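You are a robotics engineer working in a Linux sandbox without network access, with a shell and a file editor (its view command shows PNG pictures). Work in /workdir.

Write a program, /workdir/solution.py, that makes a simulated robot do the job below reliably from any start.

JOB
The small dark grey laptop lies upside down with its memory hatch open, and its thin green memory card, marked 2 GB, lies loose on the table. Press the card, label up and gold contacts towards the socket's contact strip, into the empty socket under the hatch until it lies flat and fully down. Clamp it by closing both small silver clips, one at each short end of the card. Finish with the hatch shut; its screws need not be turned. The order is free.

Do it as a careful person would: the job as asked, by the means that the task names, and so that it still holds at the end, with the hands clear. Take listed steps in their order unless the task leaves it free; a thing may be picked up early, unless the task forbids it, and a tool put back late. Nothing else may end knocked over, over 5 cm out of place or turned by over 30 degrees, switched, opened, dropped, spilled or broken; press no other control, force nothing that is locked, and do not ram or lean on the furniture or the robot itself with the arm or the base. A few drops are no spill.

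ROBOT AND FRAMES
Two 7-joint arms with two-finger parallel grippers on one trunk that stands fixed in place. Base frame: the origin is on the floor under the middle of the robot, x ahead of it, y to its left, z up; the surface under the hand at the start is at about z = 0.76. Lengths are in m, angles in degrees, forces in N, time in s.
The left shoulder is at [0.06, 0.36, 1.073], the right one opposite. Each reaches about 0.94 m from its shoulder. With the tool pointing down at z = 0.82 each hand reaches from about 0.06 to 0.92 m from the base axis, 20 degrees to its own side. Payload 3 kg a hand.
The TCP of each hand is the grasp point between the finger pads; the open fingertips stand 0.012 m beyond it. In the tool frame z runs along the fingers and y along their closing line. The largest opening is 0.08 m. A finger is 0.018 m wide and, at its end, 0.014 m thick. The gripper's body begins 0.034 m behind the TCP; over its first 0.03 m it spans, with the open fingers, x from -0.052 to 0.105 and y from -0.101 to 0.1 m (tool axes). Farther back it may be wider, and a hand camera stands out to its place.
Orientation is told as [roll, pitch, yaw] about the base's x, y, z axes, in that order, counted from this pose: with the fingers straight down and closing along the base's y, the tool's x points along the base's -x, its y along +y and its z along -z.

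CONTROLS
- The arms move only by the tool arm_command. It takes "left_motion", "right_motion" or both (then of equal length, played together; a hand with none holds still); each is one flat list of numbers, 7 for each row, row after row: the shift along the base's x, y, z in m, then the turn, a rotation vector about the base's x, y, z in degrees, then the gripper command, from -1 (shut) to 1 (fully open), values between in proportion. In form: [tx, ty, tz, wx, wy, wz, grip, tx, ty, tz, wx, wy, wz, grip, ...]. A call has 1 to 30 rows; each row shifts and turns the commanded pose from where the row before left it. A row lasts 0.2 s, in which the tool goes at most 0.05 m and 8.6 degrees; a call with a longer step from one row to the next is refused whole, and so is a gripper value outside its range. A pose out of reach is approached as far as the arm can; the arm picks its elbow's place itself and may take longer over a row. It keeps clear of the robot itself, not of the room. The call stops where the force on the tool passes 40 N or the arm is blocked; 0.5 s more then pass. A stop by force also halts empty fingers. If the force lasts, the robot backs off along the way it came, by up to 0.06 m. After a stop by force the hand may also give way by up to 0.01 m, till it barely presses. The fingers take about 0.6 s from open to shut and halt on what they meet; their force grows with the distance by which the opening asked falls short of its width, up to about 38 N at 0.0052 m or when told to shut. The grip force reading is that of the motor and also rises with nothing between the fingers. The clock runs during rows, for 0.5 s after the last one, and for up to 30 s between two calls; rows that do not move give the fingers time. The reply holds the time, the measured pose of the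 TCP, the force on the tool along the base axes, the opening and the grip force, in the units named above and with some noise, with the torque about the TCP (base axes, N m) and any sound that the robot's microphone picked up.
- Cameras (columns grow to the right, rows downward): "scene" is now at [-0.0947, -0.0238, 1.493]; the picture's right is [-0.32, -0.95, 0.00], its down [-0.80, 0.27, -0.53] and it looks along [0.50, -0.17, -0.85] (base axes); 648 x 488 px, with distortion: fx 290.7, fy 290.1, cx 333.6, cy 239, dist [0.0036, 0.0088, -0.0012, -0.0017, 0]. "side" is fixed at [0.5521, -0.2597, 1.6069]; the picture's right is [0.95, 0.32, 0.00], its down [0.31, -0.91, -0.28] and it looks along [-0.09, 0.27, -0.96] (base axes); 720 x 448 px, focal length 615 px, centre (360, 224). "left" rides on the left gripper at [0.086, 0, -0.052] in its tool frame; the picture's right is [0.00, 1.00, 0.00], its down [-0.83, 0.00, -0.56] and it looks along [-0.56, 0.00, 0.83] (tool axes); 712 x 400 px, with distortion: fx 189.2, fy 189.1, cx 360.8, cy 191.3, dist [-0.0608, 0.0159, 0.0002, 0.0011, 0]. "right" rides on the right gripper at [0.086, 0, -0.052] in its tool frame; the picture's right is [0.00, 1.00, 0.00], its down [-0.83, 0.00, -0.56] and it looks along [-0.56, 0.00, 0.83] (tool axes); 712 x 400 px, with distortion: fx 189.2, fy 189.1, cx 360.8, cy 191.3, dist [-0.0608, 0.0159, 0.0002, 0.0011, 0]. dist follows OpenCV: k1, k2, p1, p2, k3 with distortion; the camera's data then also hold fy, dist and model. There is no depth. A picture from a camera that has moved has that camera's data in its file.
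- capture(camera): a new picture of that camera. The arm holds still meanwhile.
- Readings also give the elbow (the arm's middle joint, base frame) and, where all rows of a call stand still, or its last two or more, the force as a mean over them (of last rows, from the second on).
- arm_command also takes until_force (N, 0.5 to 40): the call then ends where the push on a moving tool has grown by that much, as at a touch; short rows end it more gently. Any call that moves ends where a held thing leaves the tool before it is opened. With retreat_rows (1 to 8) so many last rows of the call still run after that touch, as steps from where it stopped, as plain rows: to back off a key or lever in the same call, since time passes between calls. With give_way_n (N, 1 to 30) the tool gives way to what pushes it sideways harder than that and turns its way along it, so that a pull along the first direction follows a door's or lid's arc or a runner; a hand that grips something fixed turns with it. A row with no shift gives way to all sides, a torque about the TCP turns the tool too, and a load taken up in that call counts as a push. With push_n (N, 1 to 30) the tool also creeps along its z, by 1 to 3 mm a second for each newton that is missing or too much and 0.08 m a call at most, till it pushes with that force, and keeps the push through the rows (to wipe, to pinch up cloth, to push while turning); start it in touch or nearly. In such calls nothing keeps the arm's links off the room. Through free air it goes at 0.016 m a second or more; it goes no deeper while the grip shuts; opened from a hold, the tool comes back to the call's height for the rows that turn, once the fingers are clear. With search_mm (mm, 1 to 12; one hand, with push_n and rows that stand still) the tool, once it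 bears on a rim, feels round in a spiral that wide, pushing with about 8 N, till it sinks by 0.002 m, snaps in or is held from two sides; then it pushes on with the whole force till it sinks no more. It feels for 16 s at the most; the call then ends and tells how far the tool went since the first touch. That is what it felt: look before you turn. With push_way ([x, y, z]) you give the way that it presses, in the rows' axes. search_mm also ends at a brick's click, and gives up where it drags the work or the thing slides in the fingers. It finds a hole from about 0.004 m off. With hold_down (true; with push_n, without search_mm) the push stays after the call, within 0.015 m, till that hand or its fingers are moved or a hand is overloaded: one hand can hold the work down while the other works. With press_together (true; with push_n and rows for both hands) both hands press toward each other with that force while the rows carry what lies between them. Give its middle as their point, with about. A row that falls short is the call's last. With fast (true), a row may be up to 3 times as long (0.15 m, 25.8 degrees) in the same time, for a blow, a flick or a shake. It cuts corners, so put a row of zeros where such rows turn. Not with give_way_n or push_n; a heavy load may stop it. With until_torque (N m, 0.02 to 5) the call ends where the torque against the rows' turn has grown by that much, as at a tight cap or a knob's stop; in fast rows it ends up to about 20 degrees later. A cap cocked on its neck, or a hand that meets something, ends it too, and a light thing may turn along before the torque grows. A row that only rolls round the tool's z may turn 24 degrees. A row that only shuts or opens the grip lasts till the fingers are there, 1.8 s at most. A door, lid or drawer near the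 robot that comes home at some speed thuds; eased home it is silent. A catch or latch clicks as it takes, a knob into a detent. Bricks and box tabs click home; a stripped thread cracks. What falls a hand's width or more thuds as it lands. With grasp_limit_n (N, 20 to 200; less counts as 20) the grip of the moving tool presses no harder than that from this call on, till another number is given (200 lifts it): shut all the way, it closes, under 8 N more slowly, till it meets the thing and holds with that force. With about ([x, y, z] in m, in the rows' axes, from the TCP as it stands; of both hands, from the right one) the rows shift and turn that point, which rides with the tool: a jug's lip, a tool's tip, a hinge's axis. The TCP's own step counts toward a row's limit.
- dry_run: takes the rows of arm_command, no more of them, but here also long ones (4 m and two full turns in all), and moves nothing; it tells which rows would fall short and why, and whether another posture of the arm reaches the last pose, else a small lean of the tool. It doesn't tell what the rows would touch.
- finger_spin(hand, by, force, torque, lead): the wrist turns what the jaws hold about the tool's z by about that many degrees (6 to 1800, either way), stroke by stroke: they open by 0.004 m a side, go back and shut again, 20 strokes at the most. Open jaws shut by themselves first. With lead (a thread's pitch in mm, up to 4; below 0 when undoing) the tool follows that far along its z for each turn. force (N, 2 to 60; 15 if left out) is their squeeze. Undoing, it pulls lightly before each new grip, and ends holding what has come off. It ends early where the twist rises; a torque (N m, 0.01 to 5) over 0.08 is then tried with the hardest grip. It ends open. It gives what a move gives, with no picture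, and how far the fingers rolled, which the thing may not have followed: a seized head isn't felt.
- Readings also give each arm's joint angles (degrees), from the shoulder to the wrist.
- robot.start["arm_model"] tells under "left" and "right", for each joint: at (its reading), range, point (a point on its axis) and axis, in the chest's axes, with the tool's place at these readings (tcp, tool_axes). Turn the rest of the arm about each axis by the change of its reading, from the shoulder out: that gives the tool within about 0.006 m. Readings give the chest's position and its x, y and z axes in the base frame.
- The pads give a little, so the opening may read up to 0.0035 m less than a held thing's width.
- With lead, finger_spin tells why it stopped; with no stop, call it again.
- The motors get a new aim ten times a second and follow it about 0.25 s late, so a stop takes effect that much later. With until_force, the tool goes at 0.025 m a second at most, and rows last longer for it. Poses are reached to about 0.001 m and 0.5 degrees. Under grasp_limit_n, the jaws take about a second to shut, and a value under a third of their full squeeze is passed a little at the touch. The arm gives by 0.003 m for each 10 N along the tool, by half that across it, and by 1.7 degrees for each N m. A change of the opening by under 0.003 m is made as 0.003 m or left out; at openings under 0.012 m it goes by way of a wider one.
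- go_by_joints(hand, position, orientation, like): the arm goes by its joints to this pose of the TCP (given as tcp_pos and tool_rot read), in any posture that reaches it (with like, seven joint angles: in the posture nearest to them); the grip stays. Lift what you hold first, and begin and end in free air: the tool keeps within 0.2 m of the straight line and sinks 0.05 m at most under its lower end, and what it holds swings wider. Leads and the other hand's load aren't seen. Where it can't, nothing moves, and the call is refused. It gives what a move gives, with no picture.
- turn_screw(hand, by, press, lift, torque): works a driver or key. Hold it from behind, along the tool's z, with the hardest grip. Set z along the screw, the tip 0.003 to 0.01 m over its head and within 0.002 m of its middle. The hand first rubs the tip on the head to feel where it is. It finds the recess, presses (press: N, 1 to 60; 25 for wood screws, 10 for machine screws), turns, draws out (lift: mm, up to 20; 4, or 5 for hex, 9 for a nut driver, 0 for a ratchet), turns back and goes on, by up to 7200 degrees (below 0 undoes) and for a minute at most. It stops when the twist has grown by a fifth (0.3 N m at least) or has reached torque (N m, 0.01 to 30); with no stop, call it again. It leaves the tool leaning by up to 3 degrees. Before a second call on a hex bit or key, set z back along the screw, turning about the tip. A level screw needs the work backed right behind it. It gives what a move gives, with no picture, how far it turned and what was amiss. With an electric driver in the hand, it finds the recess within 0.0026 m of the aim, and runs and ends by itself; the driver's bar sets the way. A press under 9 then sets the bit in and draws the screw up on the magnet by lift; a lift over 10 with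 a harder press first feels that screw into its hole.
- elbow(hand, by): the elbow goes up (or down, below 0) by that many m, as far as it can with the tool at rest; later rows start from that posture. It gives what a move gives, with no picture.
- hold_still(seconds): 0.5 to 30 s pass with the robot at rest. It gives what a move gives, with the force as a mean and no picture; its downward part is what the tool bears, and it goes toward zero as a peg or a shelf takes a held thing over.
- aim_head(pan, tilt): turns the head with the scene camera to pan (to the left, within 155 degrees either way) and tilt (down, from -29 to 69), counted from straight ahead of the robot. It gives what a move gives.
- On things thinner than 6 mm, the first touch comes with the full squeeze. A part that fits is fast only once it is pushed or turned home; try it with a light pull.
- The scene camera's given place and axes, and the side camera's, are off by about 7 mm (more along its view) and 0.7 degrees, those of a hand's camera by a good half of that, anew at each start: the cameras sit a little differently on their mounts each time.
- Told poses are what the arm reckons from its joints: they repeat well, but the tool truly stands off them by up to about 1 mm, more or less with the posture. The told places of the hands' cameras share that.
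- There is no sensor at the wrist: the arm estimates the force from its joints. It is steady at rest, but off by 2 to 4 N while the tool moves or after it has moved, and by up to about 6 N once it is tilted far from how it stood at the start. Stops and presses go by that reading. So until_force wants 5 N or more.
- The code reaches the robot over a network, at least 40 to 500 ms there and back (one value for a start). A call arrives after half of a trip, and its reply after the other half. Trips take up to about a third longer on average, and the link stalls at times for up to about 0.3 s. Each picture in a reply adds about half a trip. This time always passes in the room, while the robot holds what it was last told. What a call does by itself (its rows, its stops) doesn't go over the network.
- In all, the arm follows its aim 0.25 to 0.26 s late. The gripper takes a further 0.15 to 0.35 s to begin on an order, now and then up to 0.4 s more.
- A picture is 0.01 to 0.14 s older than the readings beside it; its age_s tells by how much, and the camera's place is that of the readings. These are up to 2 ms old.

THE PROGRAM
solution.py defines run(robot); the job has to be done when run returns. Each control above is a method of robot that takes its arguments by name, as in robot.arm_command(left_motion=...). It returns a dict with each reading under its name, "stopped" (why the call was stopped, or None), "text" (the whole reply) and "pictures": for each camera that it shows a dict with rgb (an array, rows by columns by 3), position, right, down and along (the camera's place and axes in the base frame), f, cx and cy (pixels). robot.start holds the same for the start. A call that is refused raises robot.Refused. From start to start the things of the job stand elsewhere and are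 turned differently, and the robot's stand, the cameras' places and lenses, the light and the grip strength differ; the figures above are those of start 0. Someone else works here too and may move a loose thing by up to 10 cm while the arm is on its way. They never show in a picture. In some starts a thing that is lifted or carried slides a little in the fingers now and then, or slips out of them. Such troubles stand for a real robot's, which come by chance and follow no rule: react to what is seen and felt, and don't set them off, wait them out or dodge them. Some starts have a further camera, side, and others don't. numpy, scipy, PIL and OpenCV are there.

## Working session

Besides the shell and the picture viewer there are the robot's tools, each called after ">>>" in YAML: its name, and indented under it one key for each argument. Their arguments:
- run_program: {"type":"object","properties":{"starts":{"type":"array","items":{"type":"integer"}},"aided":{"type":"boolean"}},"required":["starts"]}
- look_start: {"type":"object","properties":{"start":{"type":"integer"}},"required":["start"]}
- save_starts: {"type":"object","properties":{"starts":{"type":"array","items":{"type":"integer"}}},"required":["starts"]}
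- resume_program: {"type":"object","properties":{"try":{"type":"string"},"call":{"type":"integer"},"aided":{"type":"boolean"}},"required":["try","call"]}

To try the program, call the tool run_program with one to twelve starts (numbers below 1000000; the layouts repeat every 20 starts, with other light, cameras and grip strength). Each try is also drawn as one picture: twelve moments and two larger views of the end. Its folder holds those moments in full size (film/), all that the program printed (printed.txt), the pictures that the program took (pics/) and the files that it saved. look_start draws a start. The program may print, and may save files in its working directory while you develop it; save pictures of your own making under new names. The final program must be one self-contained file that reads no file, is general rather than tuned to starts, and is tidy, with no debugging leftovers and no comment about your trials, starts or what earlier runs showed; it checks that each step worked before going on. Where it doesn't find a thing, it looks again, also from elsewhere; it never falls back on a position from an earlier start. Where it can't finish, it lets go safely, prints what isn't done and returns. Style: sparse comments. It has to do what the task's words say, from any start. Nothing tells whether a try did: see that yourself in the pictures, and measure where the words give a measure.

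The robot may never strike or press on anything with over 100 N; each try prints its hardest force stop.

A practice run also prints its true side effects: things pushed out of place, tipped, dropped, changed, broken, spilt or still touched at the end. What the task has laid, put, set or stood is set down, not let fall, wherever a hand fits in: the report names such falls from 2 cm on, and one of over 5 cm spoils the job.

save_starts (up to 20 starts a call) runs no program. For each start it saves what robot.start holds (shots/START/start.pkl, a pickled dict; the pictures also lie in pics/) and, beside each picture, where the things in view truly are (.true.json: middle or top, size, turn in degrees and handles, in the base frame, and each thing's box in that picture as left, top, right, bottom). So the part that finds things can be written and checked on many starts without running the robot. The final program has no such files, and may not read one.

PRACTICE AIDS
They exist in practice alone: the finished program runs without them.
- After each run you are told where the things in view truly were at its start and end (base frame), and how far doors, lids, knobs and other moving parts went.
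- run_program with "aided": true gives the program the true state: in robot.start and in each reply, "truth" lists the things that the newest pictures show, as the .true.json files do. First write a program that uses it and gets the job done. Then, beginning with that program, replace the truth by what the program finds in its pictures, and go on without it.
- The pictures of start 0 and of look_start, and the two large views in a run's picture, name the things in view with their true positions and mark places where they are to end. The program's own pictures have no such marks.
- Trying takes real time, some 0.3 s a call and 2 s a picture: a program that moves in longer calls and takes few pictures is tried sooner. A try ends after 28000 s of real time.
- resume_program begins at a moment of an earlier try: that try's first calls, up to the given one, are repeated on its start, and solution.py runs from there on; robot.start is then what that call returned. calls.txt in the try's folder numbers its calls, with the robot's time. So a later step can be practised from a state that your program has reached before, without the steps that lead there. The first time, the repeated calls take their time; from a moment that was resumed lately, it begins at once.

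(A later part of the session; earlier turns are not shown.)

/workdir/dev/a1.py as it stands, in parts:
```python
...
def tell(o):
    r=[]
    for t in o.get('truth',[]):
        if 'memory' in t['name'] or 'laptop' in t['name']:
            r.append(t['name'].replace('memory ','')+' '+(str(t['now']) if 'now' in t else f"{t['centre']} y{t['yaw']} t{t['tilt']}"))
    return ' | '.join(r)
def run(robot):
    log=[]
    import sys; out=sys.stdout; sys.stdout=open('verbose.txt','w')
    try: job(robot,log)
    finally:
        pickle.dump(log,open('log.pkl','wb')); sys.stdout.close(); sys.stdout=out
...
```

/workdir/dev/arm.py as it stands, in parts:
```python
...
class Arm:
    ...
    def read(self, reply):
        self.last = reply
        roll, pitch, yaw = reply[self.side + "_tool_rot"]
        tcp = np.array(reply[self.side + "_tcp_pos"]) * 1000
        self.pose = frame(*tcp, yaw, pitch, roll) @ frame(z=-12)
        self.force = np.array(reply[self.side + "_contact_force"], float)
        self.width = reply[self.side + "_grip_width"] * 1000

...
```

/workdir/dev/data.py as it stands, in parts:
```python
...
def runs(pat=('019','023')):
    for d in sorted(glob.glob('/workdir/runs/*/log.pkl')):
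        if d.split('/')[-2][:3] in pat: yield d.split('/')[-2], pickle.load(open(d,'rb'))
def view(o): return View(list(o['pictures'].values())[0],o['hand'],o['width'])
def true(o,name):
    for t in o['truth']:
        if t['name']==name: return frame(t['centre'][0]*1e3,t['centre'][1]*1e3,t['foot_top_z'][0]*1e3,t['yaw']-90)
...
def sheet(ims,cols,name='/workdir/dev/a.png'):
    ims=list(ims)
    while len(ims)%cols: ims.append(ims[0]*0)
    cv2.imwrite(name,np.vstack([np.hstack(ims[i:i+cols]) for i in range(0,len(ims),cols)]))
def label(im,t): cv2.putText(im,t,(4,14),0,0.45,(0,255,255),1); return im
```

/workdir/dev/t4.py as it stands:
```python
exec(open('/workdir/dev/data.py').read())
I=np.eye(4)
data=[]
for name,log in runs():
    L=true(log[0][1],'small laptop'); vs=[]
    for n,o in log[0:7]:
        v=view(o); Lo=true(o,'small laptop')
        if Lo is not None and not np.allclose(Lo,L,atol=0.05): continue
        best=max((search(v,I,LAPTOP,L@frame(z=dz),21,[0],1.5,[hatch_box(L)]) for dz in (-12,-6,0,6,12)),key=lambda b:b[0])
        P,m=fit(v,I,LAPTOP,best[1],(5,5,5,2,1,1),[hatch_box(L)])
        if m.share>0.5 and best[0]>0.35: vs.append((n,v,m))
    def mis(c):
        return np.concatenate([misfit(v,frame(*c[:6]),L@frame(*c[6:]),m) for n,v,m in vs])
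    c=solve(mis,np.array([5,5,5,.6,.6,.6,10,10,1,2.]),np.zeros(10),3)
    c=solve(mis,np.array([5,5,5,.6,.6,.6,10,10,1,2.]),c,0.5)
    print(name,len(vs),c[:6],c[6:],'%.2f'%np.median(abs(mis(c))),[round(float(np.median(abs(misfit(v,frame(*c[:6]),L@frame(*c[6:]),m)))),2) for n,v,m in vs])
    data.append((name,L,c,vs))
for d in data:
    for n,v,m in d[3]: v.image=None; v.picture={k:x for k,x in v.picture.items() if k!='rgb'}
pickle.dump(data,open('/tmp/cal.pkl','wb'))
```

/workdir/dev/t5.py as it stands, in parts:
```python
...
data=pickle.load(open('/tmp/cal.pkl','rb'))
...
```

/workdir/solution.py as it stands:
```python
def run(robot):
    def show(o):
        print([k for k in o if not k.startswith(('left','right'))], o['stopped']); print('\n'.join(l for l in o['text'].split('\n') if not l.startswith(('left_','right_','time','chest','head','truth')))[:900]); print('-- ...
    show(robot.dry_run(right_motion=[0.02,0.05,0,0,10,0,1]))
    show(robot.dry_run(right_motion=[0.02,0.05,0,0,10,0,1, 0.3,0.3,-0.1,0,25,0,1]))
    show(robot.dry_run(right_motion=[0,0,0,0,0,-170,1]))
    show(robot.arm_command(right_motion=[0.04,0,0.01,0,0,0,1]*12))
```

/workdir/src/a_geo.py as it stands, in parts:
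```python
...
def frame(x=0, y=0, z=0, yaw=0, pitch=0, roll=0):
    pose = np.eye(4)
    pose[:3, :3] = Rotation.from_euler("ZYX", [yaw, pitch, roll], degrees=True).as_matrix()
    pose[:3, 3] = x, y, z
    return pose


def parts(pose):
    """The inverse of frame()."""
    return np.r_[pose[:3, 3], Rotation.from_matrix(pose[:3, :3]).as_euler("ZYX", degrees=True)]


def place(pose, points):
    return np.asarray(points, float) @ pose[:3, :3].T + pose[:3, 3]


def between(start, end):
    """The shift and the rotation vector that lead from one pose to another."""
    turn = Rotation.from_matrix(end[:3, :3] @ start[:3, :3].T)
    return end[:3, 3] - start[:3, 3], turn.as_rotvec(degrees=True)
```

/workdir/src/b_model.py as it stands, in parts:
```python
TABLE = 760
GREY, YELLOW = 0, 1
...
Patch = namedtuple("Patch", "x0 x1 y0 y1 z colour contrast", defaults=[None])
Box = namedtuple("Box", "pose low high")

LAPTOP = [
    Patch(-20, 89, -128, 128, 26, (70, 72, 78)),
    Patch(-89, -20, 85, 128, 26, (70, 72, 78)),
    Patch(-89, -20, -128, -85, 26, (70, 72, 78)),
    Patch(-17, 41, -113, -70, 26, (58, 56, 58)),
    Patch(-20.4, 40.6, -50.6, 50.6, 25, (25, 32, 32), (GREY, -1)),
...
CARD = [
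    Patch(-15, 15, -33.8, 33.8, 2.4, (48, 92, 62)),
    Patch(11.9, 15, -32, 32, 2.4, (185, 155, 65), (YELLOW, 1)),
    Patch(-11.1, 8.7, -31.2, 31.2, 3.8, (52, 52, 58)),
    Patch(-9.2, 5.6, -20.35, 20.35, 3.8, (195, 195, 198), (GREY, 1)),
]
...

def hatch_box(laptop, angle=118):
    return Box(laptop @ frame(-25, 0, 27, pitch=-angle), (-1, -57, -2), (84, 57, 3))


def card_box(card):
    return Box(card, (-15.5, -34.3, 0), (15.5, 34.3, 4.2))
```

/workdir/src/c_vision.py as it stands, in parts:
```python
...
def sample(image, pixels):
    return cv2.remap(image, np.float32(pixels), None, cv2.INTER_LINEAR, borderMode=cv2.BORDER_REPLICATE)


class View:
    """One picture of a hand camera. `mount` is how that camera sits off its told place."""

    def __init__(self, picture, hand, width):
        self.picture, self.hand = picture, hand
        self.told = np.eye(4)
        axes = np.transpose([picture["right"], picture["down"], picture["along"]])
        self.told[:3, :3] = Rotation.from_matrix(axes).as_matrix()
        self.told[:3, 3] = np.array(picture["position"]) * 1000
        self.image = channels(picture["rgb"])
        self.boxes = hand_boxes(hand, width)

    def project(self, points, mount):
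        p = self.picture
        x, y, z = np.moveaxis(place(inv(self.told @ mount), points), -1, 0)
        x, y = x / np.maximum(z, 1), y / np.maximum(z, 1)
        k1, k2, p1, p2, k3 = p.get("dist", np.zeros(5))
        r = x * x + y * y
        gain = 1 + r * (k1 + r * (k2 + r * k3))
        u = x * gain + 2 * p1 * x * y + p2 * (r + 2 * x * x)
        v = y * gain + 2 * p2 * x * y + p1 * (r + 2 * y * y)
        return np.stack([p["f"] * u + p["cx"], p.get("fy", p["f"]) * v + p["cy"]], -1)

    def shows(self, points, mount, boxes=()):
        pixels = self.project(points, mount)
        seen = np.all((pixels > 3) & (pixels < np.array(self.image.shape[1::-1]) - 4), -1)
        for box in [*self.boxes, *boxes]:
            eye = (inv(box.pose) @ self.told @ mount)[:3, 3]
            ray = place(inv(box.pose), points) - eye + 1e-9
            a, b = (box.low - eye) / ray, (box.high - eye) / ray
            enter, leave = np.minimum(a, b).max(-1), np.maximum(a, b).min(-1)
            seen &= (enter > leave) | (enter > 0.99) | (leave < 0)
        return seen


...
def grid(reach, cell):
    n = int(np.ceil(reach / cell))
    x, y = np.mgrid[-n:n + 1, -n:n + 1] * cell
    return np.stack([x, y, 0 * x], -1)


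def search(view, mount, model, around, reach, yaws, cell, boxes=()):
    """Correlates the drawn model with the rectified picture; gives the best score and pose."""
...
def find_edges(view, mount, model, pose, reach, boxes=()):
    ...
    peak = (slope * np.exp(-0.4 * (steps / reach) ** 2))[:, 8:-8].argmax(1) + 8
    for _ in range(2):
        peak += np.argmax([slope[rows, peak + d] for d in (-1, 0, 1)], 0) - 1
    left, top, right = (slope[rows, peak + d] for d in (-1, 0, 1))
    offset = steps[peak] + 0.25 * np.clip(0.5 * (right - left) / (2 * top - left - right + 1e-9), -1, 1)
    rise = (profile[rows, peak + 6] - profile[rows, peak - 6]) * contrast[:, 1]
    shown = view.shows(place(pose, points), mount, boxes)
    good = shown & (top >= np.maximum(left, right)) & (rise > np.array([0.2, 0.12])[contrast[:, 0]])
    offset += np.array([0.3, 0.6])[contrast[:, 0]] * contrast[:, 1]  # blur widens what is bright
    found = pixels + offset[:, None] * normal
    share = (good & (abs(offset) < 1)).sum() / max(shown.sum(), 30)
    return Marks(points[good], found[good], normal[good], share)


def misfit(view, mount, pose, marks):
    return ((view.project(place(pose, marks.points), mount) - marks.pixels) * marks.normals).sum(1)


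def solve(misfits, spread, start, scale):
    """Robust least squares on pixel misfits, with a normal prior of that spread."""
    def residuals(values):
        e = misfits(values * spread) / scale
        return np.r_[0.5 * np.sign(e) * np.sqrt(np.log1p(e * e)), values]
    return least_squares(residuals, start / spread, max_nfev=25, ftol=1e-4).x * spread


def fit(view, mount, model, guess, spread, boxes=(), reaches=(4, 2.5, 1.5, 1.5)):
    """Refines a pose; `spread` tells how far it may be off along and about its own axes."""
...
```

```bash
cd /workdir && python3 - <<'EOF'
s=open('src/b_model.py').read()
s=s.replace("Patch(11.9, 15, -32, 32, 2.4,","Patch(12.3, 15.3, -31.7, 31.7, 2.4,")
s=s.replace("Patch(-9.2, 5.6, -20.35, 20.35, 3.8,","Patch(-8.7, 5.3, -20, 20, 4.1,")
open('src/b_model.py','w').write(s)
s=open('src/c_vision.py').read()
s=s.replace("[contrast[:, 0]] * contrast[:, 1]  # blur","[contrast[:, 0]] * (contrast[:, 1] > 0)  # blur")
open('src/c_vision.py','w').write(s)
EOF
python3 dev/t4.py >/dev/null; python3 dev/t5.py | head -3
cat > dev/t8.py <<'EOF'
exec(open('/workdir/dev/data.py').read())
cal={d[0]:d for d in pickle.load(open('/tmp/cal.pkl','rb'))}
R={}
for name,log in runs():
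    if name[-2:] in('16','19','t3'): continue
    M=frame(*cal[name][2][:6]); D=dict(log); L=cal[name][1]@frame(*cal[name][2][6:])
    o=D['gripped']; v=view(o); 
    P,m=fit(v,M,CARD,o['hand']@frame(8,0,-0.4),(3,3,0.3,1,0,0)); H=inv(o['hand'])@P
    for n in ('lifted','carried','hover1','hover2','hover3'):
        o=D[n]; v=view(o)
        P,m=fit(v,M,CARD,o['hand']@H,(1.5,0.3,1,0.3,4,0.3))
        t=[t for t in o['truth'] if t['name']=='memory module'][0]
        Lt=true(o,'small laptop'); Ct=frame(*np.array(t['centre'])*1e3,0,t['tilt'])@frame(z=-1.9)
        if n=='lifted': Q=L
        else: Q,mq=fit(v,M,LAPTOP,L,(1.5,1.5,0.3,0.5,0,0),[hatch_box(L),card_box(P)])
        R.setdefault(n,[]).append([parts(P)[4]-t['tilt'],*(place(inv(Q)@P,[15,0,0])-place(inv(Lt)@Ct,[15,0,0])),m.share])
for n in R: print(n); print(np.array(R[n]).T)
EOF
python3 dev/t8.py
```

```text
[[ 0.04 -0.07  0.05 -0.09 -0.13  0.05]
 [-0.   -0.01  0.06  0.03  0.03  0.05]
 [ 0.07 -0.06  0.04 -0.03  0.04  0.07]]
lifted
[[ 0.28  0.34 -0.08  0.13 -0.12  0.63 -0.18  0.55  0.12  0.2  -0.33 -2.3 ]
 [-0.13 -0.6  -0.16 -0.17 -0.31  0.56  0.13  0.01 -0.67 -0.34 -0.84 -0.43]
 [ 0.51  0.11  0.89 -0.57  0.44  0.72  0.93  0.04 -0.42  0.03  0.41  0.51]
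 [ 0.04 -0.31 -0.2   1.29 -0.65 -0.16  0.06 -0.77  0.44  0.27  0.57  0.86]
 [ 0.98  0.96  0.98  0.99  0.96  0.98  1.    0.88  0.96  0.88  0.99  0.88]]
carried
[[ 1.18  0.53 -0.01  0.56  1.1   1.08  0.56  0.6   1.58  0.51  0.38 -0.2 ]
 [-0.76 -0.56 -0.35 -0.6  -0.69  0.29 -0.24 -0.64 -1.17 -1.11 -0.6  -0.22]
 [ 0.28 -0.54 -0.54  0.27 -0.51 -0.07 -1.09  0.4  -1.02 -0.32 -0.07  0.12]
 [-0.33  0.04 -0.43  0.46  0.13 -0.73 -0.56  0.25  0.04  0.83  0.49  0.21]
 [ 0.95  0.93  0.96  0.92  0.95  0.96  0.96  0.99  0.9   0.93  0.95  0.89]]
hover1
[[-2.43 -1.15 -0.39 -0.59 -2.15 -0.48  0.26  1.11 -0.96 -1.02 -1.33 -0.57]
 [ 0.57  0.17 -0.14 -0.03 -0.19  0.43 -0.41 -0.51  0.04 -1.25 -0.35  0.47]
 [ 0.31 -0.31  0.38  0.21  0.09  0.74 -0.25 -0.36 -0.66 -0.15 -0.07 -0.5 ]
 [ 0.19  0.25 -0.49  0.28  0.41 -0.57 -0.41 -0.63  0.01  1.01 -0.02 -0.1 ]
 [ 0.82  0.89  0.85  0.85  0.83  0.8   0.95  0.92  0.85  0.77  0.87  0.94]]
hover2
[[-1.16  0.17  0.32 -1.   -1.37 -0.39  0.08  0.1   0.72 -0.77 -1.22 -1.83]
 [ 0.09 -0.2  -0.42 -0.16  0.03 -0.5  -0.64 -0.72 -1.12 -1.37 -0.28 -0.44]
 [ 0.03 -0.49 -0.38 -0.13 -0.02  0.53 -0.01  0.03 -0.89 -0.41 -0.3   0.18]
 [ 0.35  0.2   0.05  1.4   0.36 -0.12 -0.52 -0.18  0.04  0.27  0.83  0.55]
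 [ 0.75  0.99  0.99  0.87  0.86  0.81  0.81  0.98  0.88  0.89  0.93  0.93]]
hover3
[[-2.73  0.23  0.33 -1.61 -0.48 -0.55  0.   -0.81 -0.02 -0.3   0.02  0.18]
 [ 0.18 -0.49 -0.75 -0.27 -0.38  0.06 -0.69 -0.28 -0.66 -1.33 -0.22 -1.09]
 [ 0.63 -0.1  -0.16 -0.36  0.58  0.32  0.07  0.17 -0.27  0.58 -0.05  0.64]
 [ 0.18 -0.41 -0.82  0.87  0.31  0.07 -0.18  0.31  0.51  1.05 -0.12 -0.19]
 [ 0.81  0.96  0.98  0.88  0.88  0.89  0.94  0.98  0.89  0.94  0.98  0.92]]
```

```bash
cd /workdir && cat > dev/t10.py <<'EOF'
exec(open('/workdir/dev/data.py').read())
cal={d[0]:d for d in pickle.load(open('/tmp/cal.pkl','rb'))}
ims=[]
for name,log in runs():
    if name[-2:] in('16','19','t3'): continue
    M=frame(*cal[name][2][:6]); D=dict(log); L=cal[name][1]@frame(*cal[name][2][6:])
    for n in ('top','pressed','clipped','top2'):
        o=D[n]; v=view(o)
        Q,mq=fit(v,M,LAPTOP,L,(2,2,0.3,0.5,0,0),[hatch_box(L)])
        x,y=np.mgrid[-12:32:0.25,-50:50:0.25]
        im=sample(v.picture['rgb'],v.project(place(Q,np.stack([x,y,0*x+24.6],-1)),M))
        im=(255*(im[:,:,::-1]/255.)**0.7).astype(np.uint8)
        ims.append(label(im.copy(),name[4:]+n+' %.2f'%mq.share))
sheet(ims[:36],4)
EOF
python3 dev/t10.py
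```

```text
(no output)
```

View /workdir/dev/a.png

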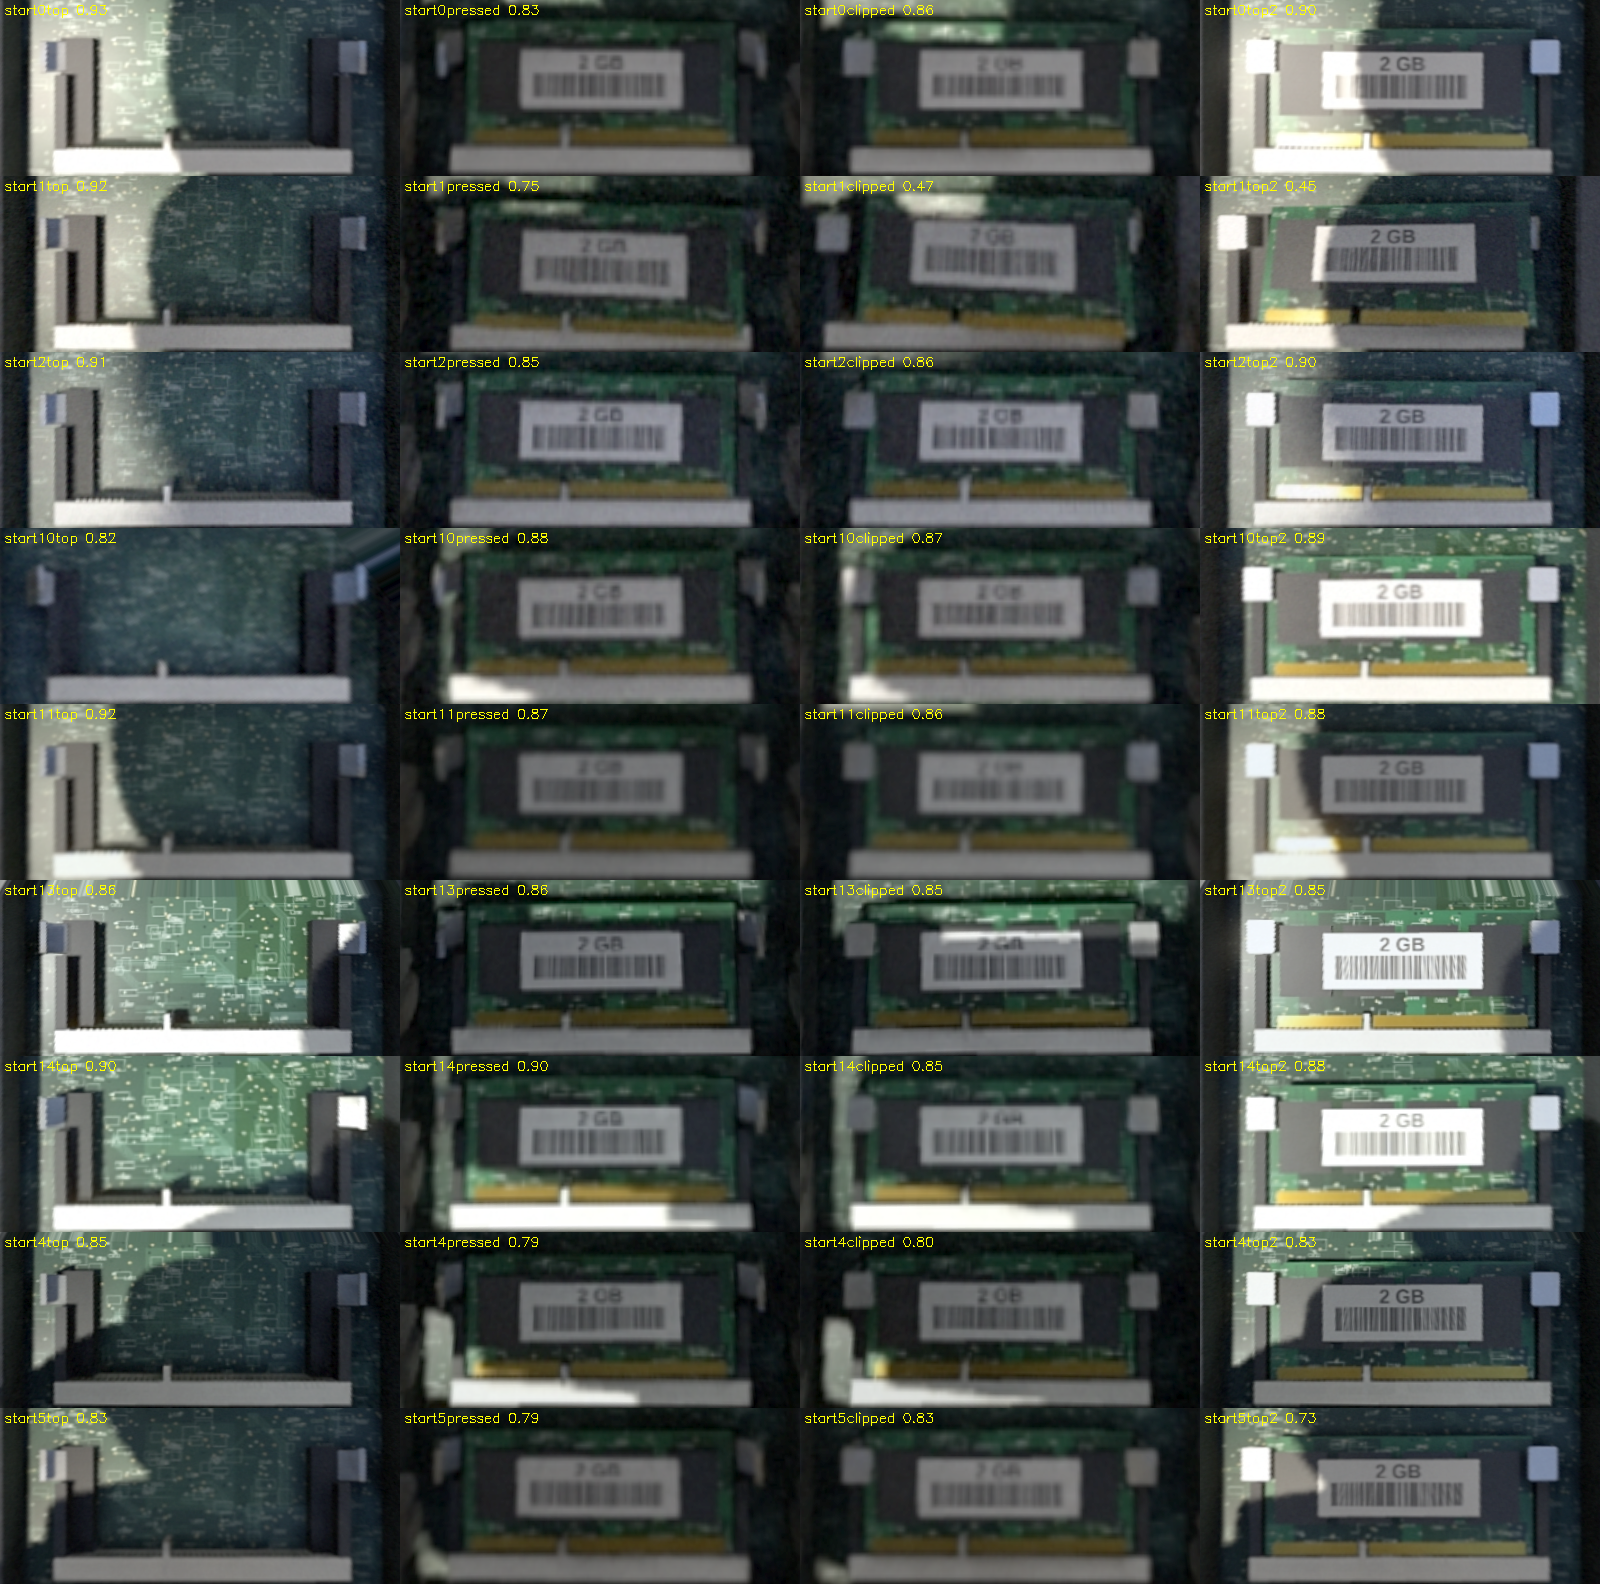

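```bash
cd /workdir && cp -r src /tmp/src_old && python3 - <<'EOF'
import re
s=open('src/c_vision.py').read()
s=s.replace('''    def __init__(self, picture, hand, width):
        self.picture, self.hand = picture, hand
        self.told = np.eye(4)
        axes = np.transpose([picture["right"], picture["down"], picture["along"]])
        self.told[:3, :3] = Rotation.from_matrix(axes).as_matrix()
        self.told[:3, 3] = np.array(picture["position"]) * 1000
''','''    def __init__(self, picture, hand, width, mount):
        told = frame(*np.array(picture["position"]) * 1000)
        axes = np.transpose([picture["right"], picture["down"], picture["along"]])
        told[:3, :3] = Rotation.from_matrix(axes).as_matrix()
        self.picture, self.hand, self.eye = picture, hand, told @ mount
''')
s=s.replace("inv(self.told @ mount)","inv(self.eye)").replace("inv(box.pose) @ self.told @ mount","inv(box.pose) @ self.eye")
head,tail=s.split("    def project(",1)
tail=tail.replace(", mount)",")").replace(", mount,",",")
open('src/c_vision.py','w').write(head+"    def project("+tail)
EOF
grep -n mount src/c_vision.py
cat > src/d_arm.py <<'EOF'


TCP = frame(z=12)
CLEAR = TABLE + 125  # fingertips at this height pass over the open hatch
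OPEN = 80


class Stuck(Exception):
    pass


class Arm:
    """One hand, steered by the pose of its fingertips."""

    def __init__(self, robot, side):
        self.robot, self.side = robot, side
        self.heard, self.mount = "", np.eye(4)
        self.read(robot.start)
        self.aim, self.opening = self.pose, self.width

    def read(self, reply):
        roll, pitch, yaw = reply[self.side + "_tool_rot"]
        tcp = np.array(reply[self.side + "_tcp_pos"]) * 1000
        self.pose = frame(*tcp, yaw, pitch, roll) @ inv(TCP)
        self.force = np.array(reply[self.side + "_contact_force"], float)
        self.width = reply[self.side + "_grip_width"] * 1000

    def look(self):
        picture = self.robot.capture(camera=self.side)["pictures"][self.side]
        return View(picture, self.pose, self.width, self.mount)

    def rows(self, goals, step, turn_step):
        grip, rows = np.clip(self.opening / 40 - 1, -1, 1), []
        for start, end in zip([self.aim, *goals], goals):
            shift, turn = between(start @ TCP, end @ TCP)
            n = int(np.ceil(max(norm(shift) / step, norm(turn) / turn_step, 1)))
            rows += [[*shift / n / 1000, *turn / n, grip]] * n
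        return np.array(rows)

    def reaches(self, *goals):
        rows = self.rows(goals, 1000, 180)
        return "fall short" not in self.robot.dry_run(**{self.side + "_motion": rows.ravel().tolist()})["text"]

    def send(self, goals, step, rest, **options):
        """Plays a path and tells whether it ran to its end."""
        rows = self.rows([*goals, *goals[-1:] * rest], step, 7.5 if step > 10 else 3)
        for i in range(0, len(rows), 30):
            reply = self.robot.arm_command(**{self.side + "_motion": rows[i:i + 30].ravel().tolist()}, **options)
            self.read(reply)
            self.heard += " ".join(s for s in reply["text"].splitlines() if s.startswith("heard"))
            if reply["stopped"] or "out of reach" in reply["text"]:
                self.aim = self.pose
                return False
        self.aim = goals[-1]
        return True

    def move(self, *goals, step=8, rest=1, **options):
        if not self.send(goals, step, rest, **options):
            raise Stuck("the arm was blocked or at the end of its reach")

    def shift(self, x=0, y=0, z=0, **options):
        self.move(frame(x, y, z) @ self.aim, **options)

    def jaws(self, opening, rest=4, **options):
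        self.opening = opening
        self.move(self.aim, rest=rest, **options)

    def touch(self, depth):
        """Sinks slowly until the fingers meet something; tells whether they did."""
        start = self.aim
        if self.send([frame(z=-depth) @ start], 0.5, 0, until_force=5):
            return False
        self.aim = frame(z=self.pose[2, 3] - start[2, 3]) @ start
        return True

    def press(self, sound, most=27):
        """Presses down until it hears the sound, easing off any sideways push."""
        start, before = self.aim, self.force
        for _ in range(8):
            push = self.force - before
            if sound in self.heard or push[2] > most - 5:
                break
            self.shift(*np.clip(push[:2] * 0.4, -1, 1), -2, rest=2)
        self.move(frame(z=1) @ start, step=3)

    def travel(self, goal):
        """Goes over the top of things, turning whichever way the wrist allows; False if out of reach."""
        start, end = parts(self.aim), parts(goal)
        start[2], end[2] = max(start[2], CLEAR), max(end[2], CLEAR)
        short = (end[3] - start[3] + 180) % 360 - 180
        for turn in (short, short - np.copysign(360, short)):
            end[3] = start[3] + turn
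            way = [frame(*p) for p in np.linspace(start, end, 2 + int(abs(turn) / 30))]
            if self.reaches(*way, goal):
                if self.aim[2, 3] < CLEAR - 1:
                    self.move(way[0], step=10, rest=0)
                self.move(*way[1:], step=30)
                self.aim = frame(*(self.pose - self.aim)[:3, 3] / 2) @ self.aim
                if goal[2, 3] < CLEAR - 1:
                    self.move(goal)
                return True
        return False

    def go(self, goal):
        if not self.travel(goal):
            raise Stuck("a place is out of reach")
EOF
cat > src/e_job.py <<'EOF'


LOOKOUTS = [frame(x, y, TABLE + 260, pitch=15) for x, y in ((540, 0), (420, 0), (660, 0), (540, 200), (540, -200))]
SIGHTS = [frame(40, 0, 125, pitch=30), frame(55, 75, 125, 65, 15), frame(110, 0, 125),
          frame(55, -75, 125, -65, 15), frame(-20, 0, 125, pitch=10), frame(90, 0, 40)]
OVER_BAY = frame(5, 0, 48, pitch=20)
SEAT = frame(10, 0, 20.3)
GRASP = frame(-8)


class Job:
    def __init__(self, robot):
        self.left, self.right = Arm(robot, "left"), Arm(robot, "right")
        self.arm = self.laptop = None

    def use(self, arm):
        if arm is not self.arm:
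            idle, y = (self.left, 450) if arm is self.right else (self.right, -450)
            idle.go(frame(450, y, TABLE + 350))
            self.arm = arm
            arm.jaws(OPEN, rest=1)

    def obstacles(self):
        return [hatch_box(self.laptop), body_box(self.laptop)]

    def survey(self):
        for lookout in LOOKOUTS:
            if self.arm.travel(lookout):
                view = self.arm.look()
                around = frame(*lookout[:2, 3], TABLE if self.laptop is None else self.laptop[2, 3])
                score, self.laptop = search(view, LAPTOP, around, 300, range(0, 360, 6), 3)
                if score > 0.35:
                    yield

    def calibrate(self):
        """Solves the laptop's pose and the camera's mount together, from several sides."""
        sightings, boxes = [], [hatch_box(self.laptop)]
        for sight in SIGHTS:
            if sight[2, 3] < 100 and len(sightings) < 3:
                return False
            if self.arm.travel(self.laptop @ sight):
                view = self.arm.look()
                _, guess = max((search(view, LAPTOP, self.laptop @ frame(z=z), 30, (-3, 0, 3), 1.5, boxes)
                                for z in (-12, -6, 0, 6, 12)), key=lambda found: found[0])
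                _, marks = fit(view, LAPTOP, guess, (5, 5, 5, 2, 1, 1), boxes)
                if marks.share > 0.6:
                    sightings.append((view, marks))

        def misfits(change):
            laptop, back = self.laptop @ frame(*change[6:]), inv(frame(*change[:6]))
            return [misfit(view, view.eye @ back @ inv(view.eye) @ laptop, marks) for view, marks in sightings]

        change = np.zeros(10)
        for scale in (3, 0.5):
            change = solve(lambda c: np.concatenate(misfits(c)), np.r_[5, 5, 5, .6, .6, .6, 20, 20, 1, 4], change, scale)
        if max(np.median(abs(e)) for e in misfits(change)) > 0.8:
            return False
        self.arm.mount = self.arm.mount @ frame(*change[:6])
        self.laptop = self.laptop @ frame(*change[6:])
        return True

    def find_laptop(self):
        self.use(self.right)
        for _ in self.survey():
            self.use(self.left if self.laptop[1, 3] > 20 else self.right)
            if self.calibrate():
                return
        raise Stuck("the laptop was not found")

    def track(self, view, *hiding):
        """Follows the laptop through a small shift; False if it is not where it was."""
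        boxes = [hatch_box(self.laptop), *hiding]
        pose, marks = fit(view, LAPTOP, self.laptop, (2, 2, 0, 0.7, 0, 0), boxes, (7, 4, 2.5, 1.5, 1.5))
        if marks.share > 0.6:
            self.laptop = pose
        return marks.share > 0.6

    def refind_laptop(self):
        for _ in self.survey():
            if self.arm.travel(self.laptop @ SIGHTS[0]) and self.track(self.arm.look()):
                return
        raise Stuck("the laptop was lost from view")

    def sight_card(self, guess, reach):
        view = self.arm.look()
        _, pose = search(view, CARD, guess, reach, range(-12, 13, 4), 1, [hatch_box(self.laptop)])
        pose, marks = fit(view, CARD, pose, (3, 3, 0.3, 5, 0, 0), [hatch_box(self.laptop)])
        return pose if marks.share > 0.6 else None

    def find_card(self):
        for lookout in LOOKOUTS:
            if self.arm.travel(lookout):
                view = self.arm.look()
                around = frame(*lookout[:2, 3], self.laptop[2, 3]) @ frame(-60)
                score, card = search(view, CARD, around, 270, range(0, 360, 10), 1.5, self.obstacles())
                if score > 0.45 and self.arm.travel(card @ GRASP @ frame(z=125, pitch=10)):
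                    card = self.sight_card(card, 15)
                    if card is not None:
                        return card
        raise Stuck("the card was not found")

    def pick(self, card):
        """Takes the card by its short ends; gives its pose in the hand, or None."""
        arm = self.arm
        arm.go(card @ GRASP @ frame(z=40))
        for height in (10, 5):
            card = self.sight_card(card, 4)
            if card is None:
                return None
            arm.move(card @ GRASP @ frame(z=height))
        if not arm.touch(9) or arm.pose[2, 3] > card[2, 3] + 2:
            return None
        arm.shift(z=0.5)
        arm.jaws(72)
        arm.jaws(0, rest=7, grasp_limit_n=20)
        held = self.in_hand(arm.look(), inv(GRASP) @ frame(z=-0.4), (3, 1, 0.3, 0.3, 0, 0))
        if held is None:
            arm.jaws(OPEN)
        return held

    def in_hand(self, view, held, spread=(1.5, 0.3, 1, 0.3, 4, 0.3)):
        if 64 < self.arm.width < 70:
            pose, marks = fit(view, CARD, view.hand @ held, spread)
            if marks.share > 0.55:
                return inv(view.hand) @ pose
        return None

    def lay_in(self, held):
        """Sets the card's contact edge between the rails, by way of leaning it on one of them."""
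        arm = self.arm

        def edge_at(x, y, z, roll=0):
            hand = frame(x, y, z, roll=roll) @ frame(pitch=25) @ inv(held @ frame(15))
            lowest = place(hand, [9, 0, 0])[2]
            return self.laptop @ frame(z=max(27.4 - lowest, 0)) @ hand

        arm.go(edge_at(40, 0, 125))
        for goal in ((25, 0, 60), (15, 0, 33), (15, 0, 33)):
            view = arm.look()
            held = self.in_hand(view, held)
            if held is None:
                return False
            if not self.track(view, card_box(view.hand @ held)):
                self.refind_laptop()
                return self.lay_in(held)
            arm.move(edge_at(*goal))
        arm.heard = ""
        arm.move(edge_at(19.5, 1.8, 28, 3), step=3)
        arm.send([edge_at(19.5, 1.8, 23.3, 3)], 0.7, 1, until_force=6)
        arm.move(edge_at(19.5, -1.8, 23.3, 3), step=0.7)
        arm.send([edge_at(19.5, -1.8, 21.3)], 0.5, 1, until_force=6)
        arm.move(edge_at(19.5, -1, 21.3), edge_at(23.3, -1, 21.3), step=0.7)
        arm.jaws(71.5, rest=5)
        arm.move(self.laptop @ frame(4, 0, 14) @ inv(self.laptop) @ arm.aim, step=4)
        return True

    def inspect(self):
        """Looks into the bay; gives the picture and the card's offset from its seat, or None."""
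        self.arm.opening = OPEN
        self.arm.move(self.laptop @ OVER_BAY, rest=3)
        view = self.arm.look()
        if not self.track(view):
            self.refind_laptop()
            self.arm.go(self.laptop @ OVER_BAY)
            return self.inspect()
        _, guess = search(view, CARD, self.laptop @ SEAT @ frame(z=1), 15, range(-20, 21, 4), 1)
        pose, marks = fit(view, CARD, guess, (2, 2, 1.5, 4, 4, 3))
        return view, parts(inv(self.laptop @ SEAT) @ pose) if marks.share > 0.55 else None

    def press_home(self):
        arm, down = self.arm, False
        for _ in range(6):
            _, off = self.inspect()
            if off is None:
                return False
            if (down or "snap" in arm.heard) and np.all(abs(off) < (1.5, 1.2, 1.5, 1.5, 4, 2)):
                return True
            arm.jaws(0)
            arm.move(self.laptop @ frame(off[0], off[1], 35, pitch=20), step=4)
            arm.touch(10)
            if "snap" not in arm.heard:
                arm.move(self.laptop @ frame(1 - off[0], -off[1], -0.8) @ inv(self.laptop) @ arm.aim, step=0.5)
                down = arm.pose[2, 3] < self.laptop[2, 3] + 28.5
                if down:
                    arm.press("snap")
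            arm.shift(z=12, step=4)
        raise Stuck("the card does not go down in its socket")

    def seat_card(self):
        for _ in range(6):
            held = self.pick(self.find_card())
            if held is not None and self.lay_in(held) and self.press_home():
                return
            self.arm.jaws(OPEN)
        raise Stuck("the card could not be brought to its socket")

    def close_clips(self):
        arm, clicked = self.arm, set()
        for attempt in range(4):
            view, _ = self.inspect()
            ajar = [s for s in (-1, 1) if not (clip_shut(view, self.laptop, s) or s in clicked and attempt > 1)]
            if not ajar:
                return
            arm.jaws(40)
            for side in ajar:
                arm.move(*(self.laptop @ frame(-5.5, side * 24, z, pitch=15) for z in (40, 33)), step=5)
                arm.heard = ""
                arm.touch(7)
                arm.move(self.laptop @ frame(y=-side * 12.5) @ inv(self.laptop) @ arm.aim, step=1, rest=2)
                arm.press("click")
                if "click" in arm.heard:
                    clicked.add(side)
                arm.shift(z=10, step=3)
        raise Stuck("a clip does not stay shut")

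    def shut_hatch(self):
        arm = self.arm
        for _ in range(3):
            arm.opening = 42
            arm.go(self.laptop @ frame(-100, 0, 82))
            way = []
            for angle in range(125, 0, -8):
                x, _, z = place(HINGE @ frame(pitch=-angle), [60, 0, 3])
                rim = place(HINGE @ frame(pitch=-angle), [80, 0, 3])[0]
                way.append(self.laptop @ frame(min(x, rim) - 9, 0, z))
            arm.move(*way, step=5)
            down = arm.touch(12) and arm.pose[2, 3] < self.laptop[2, 3] + 31
            arm.opening = OPEN
            arm.move(frame(z=30) @ arm.aim, self.laptop @ frame(70, 0, 80))
            if down and not bay_shows(arm.look(), self.laptop):
                return
            self.refind_laptop()
        raise Stuck("the hatch does not stay shut")


def run(robot):
    job = Job(robot)
    steps = [("finding the laptop", job.find_laptop), ("seating the card", job.seat_card),
             ("closing the clips", job.close_clips), ("shutting the hatch", job.shut_hatch)]
    for i, (_, step) in enumerate(steps):
        try:
            step()
        except (Stuck, robot.Refused) as why:
            print("Not done:", ", ".join(name for name, _ in steps[i:]), "-", why)
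            break
    job.arm.travel(frame(z=TABLE + 250 - job.arm.aim[2, 3]) @ job.arm.aim)
EOF
python3 - <<'EOF'
s=open('/workdir/src/b_model.py').read()
s=s.replace('''def hatch_box(laptop, angle=118):
    return Box(laptop @ frame(-25, 0, 27, pitch=-angle), (-1, -57, -2), (84, 57, 3))
''','''def hatch_box(laptop):
    return Box(laptop @ HINGE @ frame(pitch=-118), (-1, -57, -2), (84, 57, 3))


def body_box(laptop):
    return Box(laptop, (-89, -128, 0), (89, 128, 26))
''').replace("LAPTOP = [","HINGE = frame(-25, 0, 27)\nLAPTOP = [")
open('/workdir/src/b_model.py','w').write(s)
open('/workdir/src/c_vision.py','a').write('''

def clip_shut(view, laptop, side):
    """A shut clip shows as a bright patch over the card's green end."""
    def shade(x, y):
        spots = place(laptop @ frame(x, side * y, 24.6), grid(1, 1) * (2, 0.7, 1))
        return np.median(sample(view.image, view.project(spots)), axis=(0, 1))
    cover = shade(2, 33.6)
    return min(cover[GREY] - shade(x, y)[GREY] for x, y in ((2, 28), (12, 33.6))) > 0.25


def bay_shows(view, laptop):
    return fit(view, CARD, laptop @ SEAT, (3, 3, 0, 2, 0, 0))[1].share > 0.4
''')
s=open('/workdir/src/e_job.py').read().replace("SEAT = frame(10, 0, 20.3)\n","")
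open('/workdir/src/e_job.py','w').write(s)
s=open('/workdir/src/b_model.py').read().replace("HINGE = frame(-25, 0, 27)\n","HINGE = frame(-25, 0, 27)\nSEAT = frame(10, 0, 20.3)\n")
open('/workdir/src/b_model.py','w').write(s)
EOF
cat > dev/trace.py <<'EOF'


# ---- development tracing ----
import pickle, sys, functools
np.set_printoptions(precision=2, suppress=True, linewidth=220)
LOG=[]; OUT=[]; JOB=[]
def note(*a): OUT.append(' '.join(str(x) for x in a))
def tell(o):
    r=[]
    for t in o.get('truth',[]):
        if 'memory' in t['name'] or 'laptop' in t['name']:
            r.append(t['name'].replace('memory ','')+' '+(str(t['now']) if 'now' in t else f"{t['centre']} y{t['yaw']} t{t['tilt']}"))
    return ' | '.join(r)
def rel(p):
    L=JOB[0].laptop if JOB and JOB[0].laptop is not None else np.eye(4)
    return parts(inv(L)@p)
def _look(self):
    o=self.robot.capture(camera=self.side); who=sys._getframe(1).f_code.co_name
    o['hand']=self.pose; o['width']=self.width; o['mount']=self.mount; o['laptop']=JOB[0].laptop; LOG.append((who,o))
    note('   look',len(LOG)-1,who,rel(self.pose),'w%.1f'%self.width,tell(o))
    return View(o['pictures'][self.side],self.pose,self.width,self.mount)
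Arm.look=_look
_read=Arm.read
NC=[0]
def read(self,reply):
    _read(self,reply)
    if reply is self.robot.start: return
    ex=[x for x in reply['text'].split('\n') if not x.startswith(('left','right','time','chest','head','truth'))]
    f=sys._getframe(1)
    while f.f_back and (f.f_locals.get('self') is self): f=f.f_back
    note('      t%.1f'%reply['time'],f.f_code.co_name,rel(self.pose),'F',self.force,'w%.1f'%self.width,' | '.join(ex).replace("the force on the tool changed by as much as was asked; the commanded pose now lies on the row's line, as far along as the tool got",'touch')[:250])
Arm.read=read
def wrap(owner,name,show):
    f=getattr(owner,name) if not isinstance(owner,dict) else owner[name]
    def g(*a,**k):
        r=f(*a,**k); s=show(r,*a)
        if s is not None: note('  ',name,s)
        return r
    if isinstance(owner,dict): owner[name]=g
    else: setattr(owner,name,g)
kind=lambda m:'laptop' if m is LAPTOP else 'card'
wrap(globals(),'search',lambda r,v,m,a,reach,*_:None if reach==30 and m is LAPTOP else '%s %.2f %s'%(kind(m),r[0],rel(r[1])))
wrap(globals(),'fit',lambda r,v,m,*_:'%s share %.2f n%d %s'%(kind(m),r[1].share,len(r[1].points),rel(r[0])))
wrap(globals(),'clip_shut',lambda r,*_:r)
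wrap(Arm,'reaches',lambda r,s,*g:None if r else 'NO %s'%rel(g[-1]))
wrap(Job,'calibrate',lambda r,s:'%s %s mount %s L %s'%(r,s.arm.side,parts(s.arm.mount),parts(s.laptop)))
wrap(Job,'in_hand',lambda r,*_:'None' if r is None else parts(r))
wrap(Job,'inspect',lambda r,*_:str(r[1]))
_init=Job.__init__
def init(self,robot): _init(self,robot); JOB.append(self)
Job.__init__=init
_run=run
def run(robot):
    try: _run(robot)
    finally:
        pickle.dump(LOG,open('log.pkl','wb')); open('verbose.txt','w').write('\n'.join(OUT)+'\n')
EOF
cat > dev/build.sh <<'EOF'
#!/bin/bash
cd /workdir; cat src/[a-e]_*.py > solution.py
for f in "$@"; do cat dev/$f.py >> solution.py; done
python3 -m py_compile solution.py && wc -l solution.py
EOF
chmod +x dev/build.sh; dev/build.sh trace
```

```text
12:    """One picture of a hand camera. `mount` is how that camera sits off its told place."""
14:    def __init__(self, picture, hand, width, mount):
18:        self.picture, self.hand, self.eye = picture, hand, told @ mount
653 solution.py
```

>>> run_program:
  starts: [0,9]
  aided: true

```text
start 0: the program ran to its end; ended at 158 s after 97 calls; force stops 0; side effects: none; picture: runs/025_start0/film.png
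truly, at the start (base frame, m): small laptop middle [0.57, -0.05, 0.773], turned 90.0 degrees; memory hatch middle [0.525, -0.05, 0.825], turned to 118.2 degrees (shut 0.0, open 120.0); kitchen scale tare button middle [0.384, 0.175, 0.779], slid to -0.0 (shut 0.0, open 0.002); kitchen scale middle [0.47, 0.23, 0.769], turned -90.0 degrees; pliers middle [0.797, -0.168, 0.768], turned 100.0 degrees; memory module middle [0.41, 0.0, 0.762], turned 90.0 degrees; spray bottle trigger middle [0.998, -0.282, 0.985], turned to -0.0 degrees (shut 0.0, open 20.0); drinking glass middle [0.68, 0.41, 0.815], turned 90.0 degrees; spray bottle middle [0.98, -0.25, 0.895], turned 120.0 degrees
truly, at the end (base frame, m): small laptop middle [0.57, -0.051, 0.773], turned 90.0 degrees; memory hatch middle [0.588, -0.051, 0.788], turned to 1.1 degrees (shut 0.0, open 120.0); memory module middle [0.58, -0.051, 0.782], turned 89.0 degrees; pliers middle [0.797, -0.168, 0.768], turned 100.0 degrees; drinking glass middle [0.68, 0.41, 0.815], turned 90.0 degrees; kitchen scale middle [0.47, 0.23, 0.769], turned -90.0 degrees; microfibre cloth middle [0.899, 0.151, 0.763], its own corners [[1.076, -0.007, 0.763], [1.055, 0.316, 0.764], [0.733, 0.302, 0.763], [0.753, -0.02, 0.765]], 100% lying open; kitchen scale tare button middle [0.384, 0.175, 0.779], slid to -0.0 (shut 0.0, open 0.002); spray bottle middle [0.98, -0.25, 0.895], turned 120.0 degrees; spray bottle trigger middle [0.998, -0.282, 0.985], turned to -0.0 degrees (shut 0.0, open 20.0); parts bin middle [0.65, 0.63, 0.797], turned 160.0 degrees
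truly, parts that move: memory hatch turns from 0 (shut) to 120 (open) degrees: 118.2 at the start, 1.1 to 118.7 on the way, 1.1 at the end; kitchen scale tare button slides from 0 (shut) to 2 (open) mm: -0 at the start, -0 to -0 on the way, -0 at the end; spray bottle trigger turns from 0 (shut) to 20 (open) degrees: -0 at the start, -0 to -0 on the way, -0 at the end; left memory clip turns from 0 (shut) to 65 (open) degrees: 65 at the start, -0 to 65 on the way, -0 at the end; right memory clip turns from 0 (shut) to 65 (open) degrees: 65 at the start, -0 to 65 on the way, -0 at the end; left hatch screw turns from 0 (shut) to 1440 (open) degrees: -0 at the start, -0 to -0 on the way, 0 at the end; right hatch screw turns from 0 (shut) to 1440 (open) degrees: -0 at the start, -0 to -0 on the way, 0 at the end

start 9: the program ran to its end; ended at 177 s after 103 calls; force stops 0; side effects: none; picture: runs/025_start9/film.png
truly, at the start (base frame, m): small laptop middle [0.57, 0.05, 0.773], turned 90.0 degrees; left memory clip middle [0.572, 0.011, 0.782], turned to 65.0 degrees (shut 0.0, open 65.0); right memory clip middle [0.572, 0.09, 0.782], turned to 65.0 degrees (shut 0.0, open 65.0); memory hatch middle [0.525, 0.05, 0.825], turned to 118.2 degrees (shut 0.0, open 120.0); kitchen scale tare button middle [0.384, 0.275, 0.779], slid to -0.0 (shut 0.0, open 0.002); kitchen scale middle [0.47, 0.33, 0.769], turned -90.0 degrees; memory module middle [0.41, 0.1, 0.762], turned 90.0 degrees; pliers middle [0.797, -0.067, 0.768], turned 100.0 degrees; spray bottle trigger middle [0.998, -0.181, 0.985], turned to -0.0 degrees (shut 0.0, open 20.0); spray bottle middle [0.98, -0.15, 0.895], turned 120.0 degrees; drinking glass middle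 [0.68, 0.51, 0.815], turned 90.0 degrees
truly, at the end (base frame, m): small laptop middle [0.57, 0.049, 0.773], turned 90.0 degrees; memory hatch middle [0.588, 0.049, 0.788], turned to 1.1 degrees (shut 0.0, open 120.0); left hatch screw middle [0.617, 0.008, 0.791], turned to 0.0 degrees (shut 0.0, open 1440.0); right hatch screw middle [0.617, 0.088, 0.791], turned to 0.0 degrees (shut 0.0, open 1440.0); memory module middle [0.58, 0.049, 0.782], turned 90.0 degrees; pliers middle [0.797, -0.067, 0.768], turned 100.0 degrees; kitchen scale middle [0.47, 0.33, 0.769], turned -90.0 degrees; microfibre cloth middle [0.899, 0.251, 0.763], its own corners [[1.076, 0.094, 0.763], [1.055, 0.417, 0.764], [0.732, 0.402, 0.763], [0.753, 0.08, 0.765]], 100% lying open; kitchen scale tare button middle [0.384, 0.275, 0.779], slid to -0.0 (shut 0.0, open 0.002); spray bottle middle [0.98, -0.15, 0.895], turned 120.0 degrees; spray bottle trigger middle [0.998, -0.181, 0.985], turned to -0.0 degrees (shut 0.0, open 20.0)
truly, parts that move: left memory clip turns from 0 (shut) to 65 (open) degrees: 65 at the start, -0 to 65 on the way, -0 at the end; right memory clip turns from 0 (shut) to 65 (open) degrees: 65 at the start, -0 to 65 on the way, -0 at the end; memory hatch turns from 0 (shut) to 120 (open) degrees: 118.2 at the start, 1.1 to 119.1 on the way, 1.1 at the end; kitchen scale tare button slides from 0 (shut) to 2 (open) mm: -0 at the start, -0 to -0 on the way, -0 at the end; spray bottle trigger turns from 0 (shut) to 20 (open) degrees: -0 at the start, -0 to -0 on the way, -0 at the end; left hatch screw turns from 0 (shut) to 1440 (open) degrees: -0 at the start, -0 to -0 on the way, 0 at the end; right hatch screw turns from 0 (shut) to 1440 (open) degrees: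 -0 at the start, -0 to -0 on the way, 0 at the end
```

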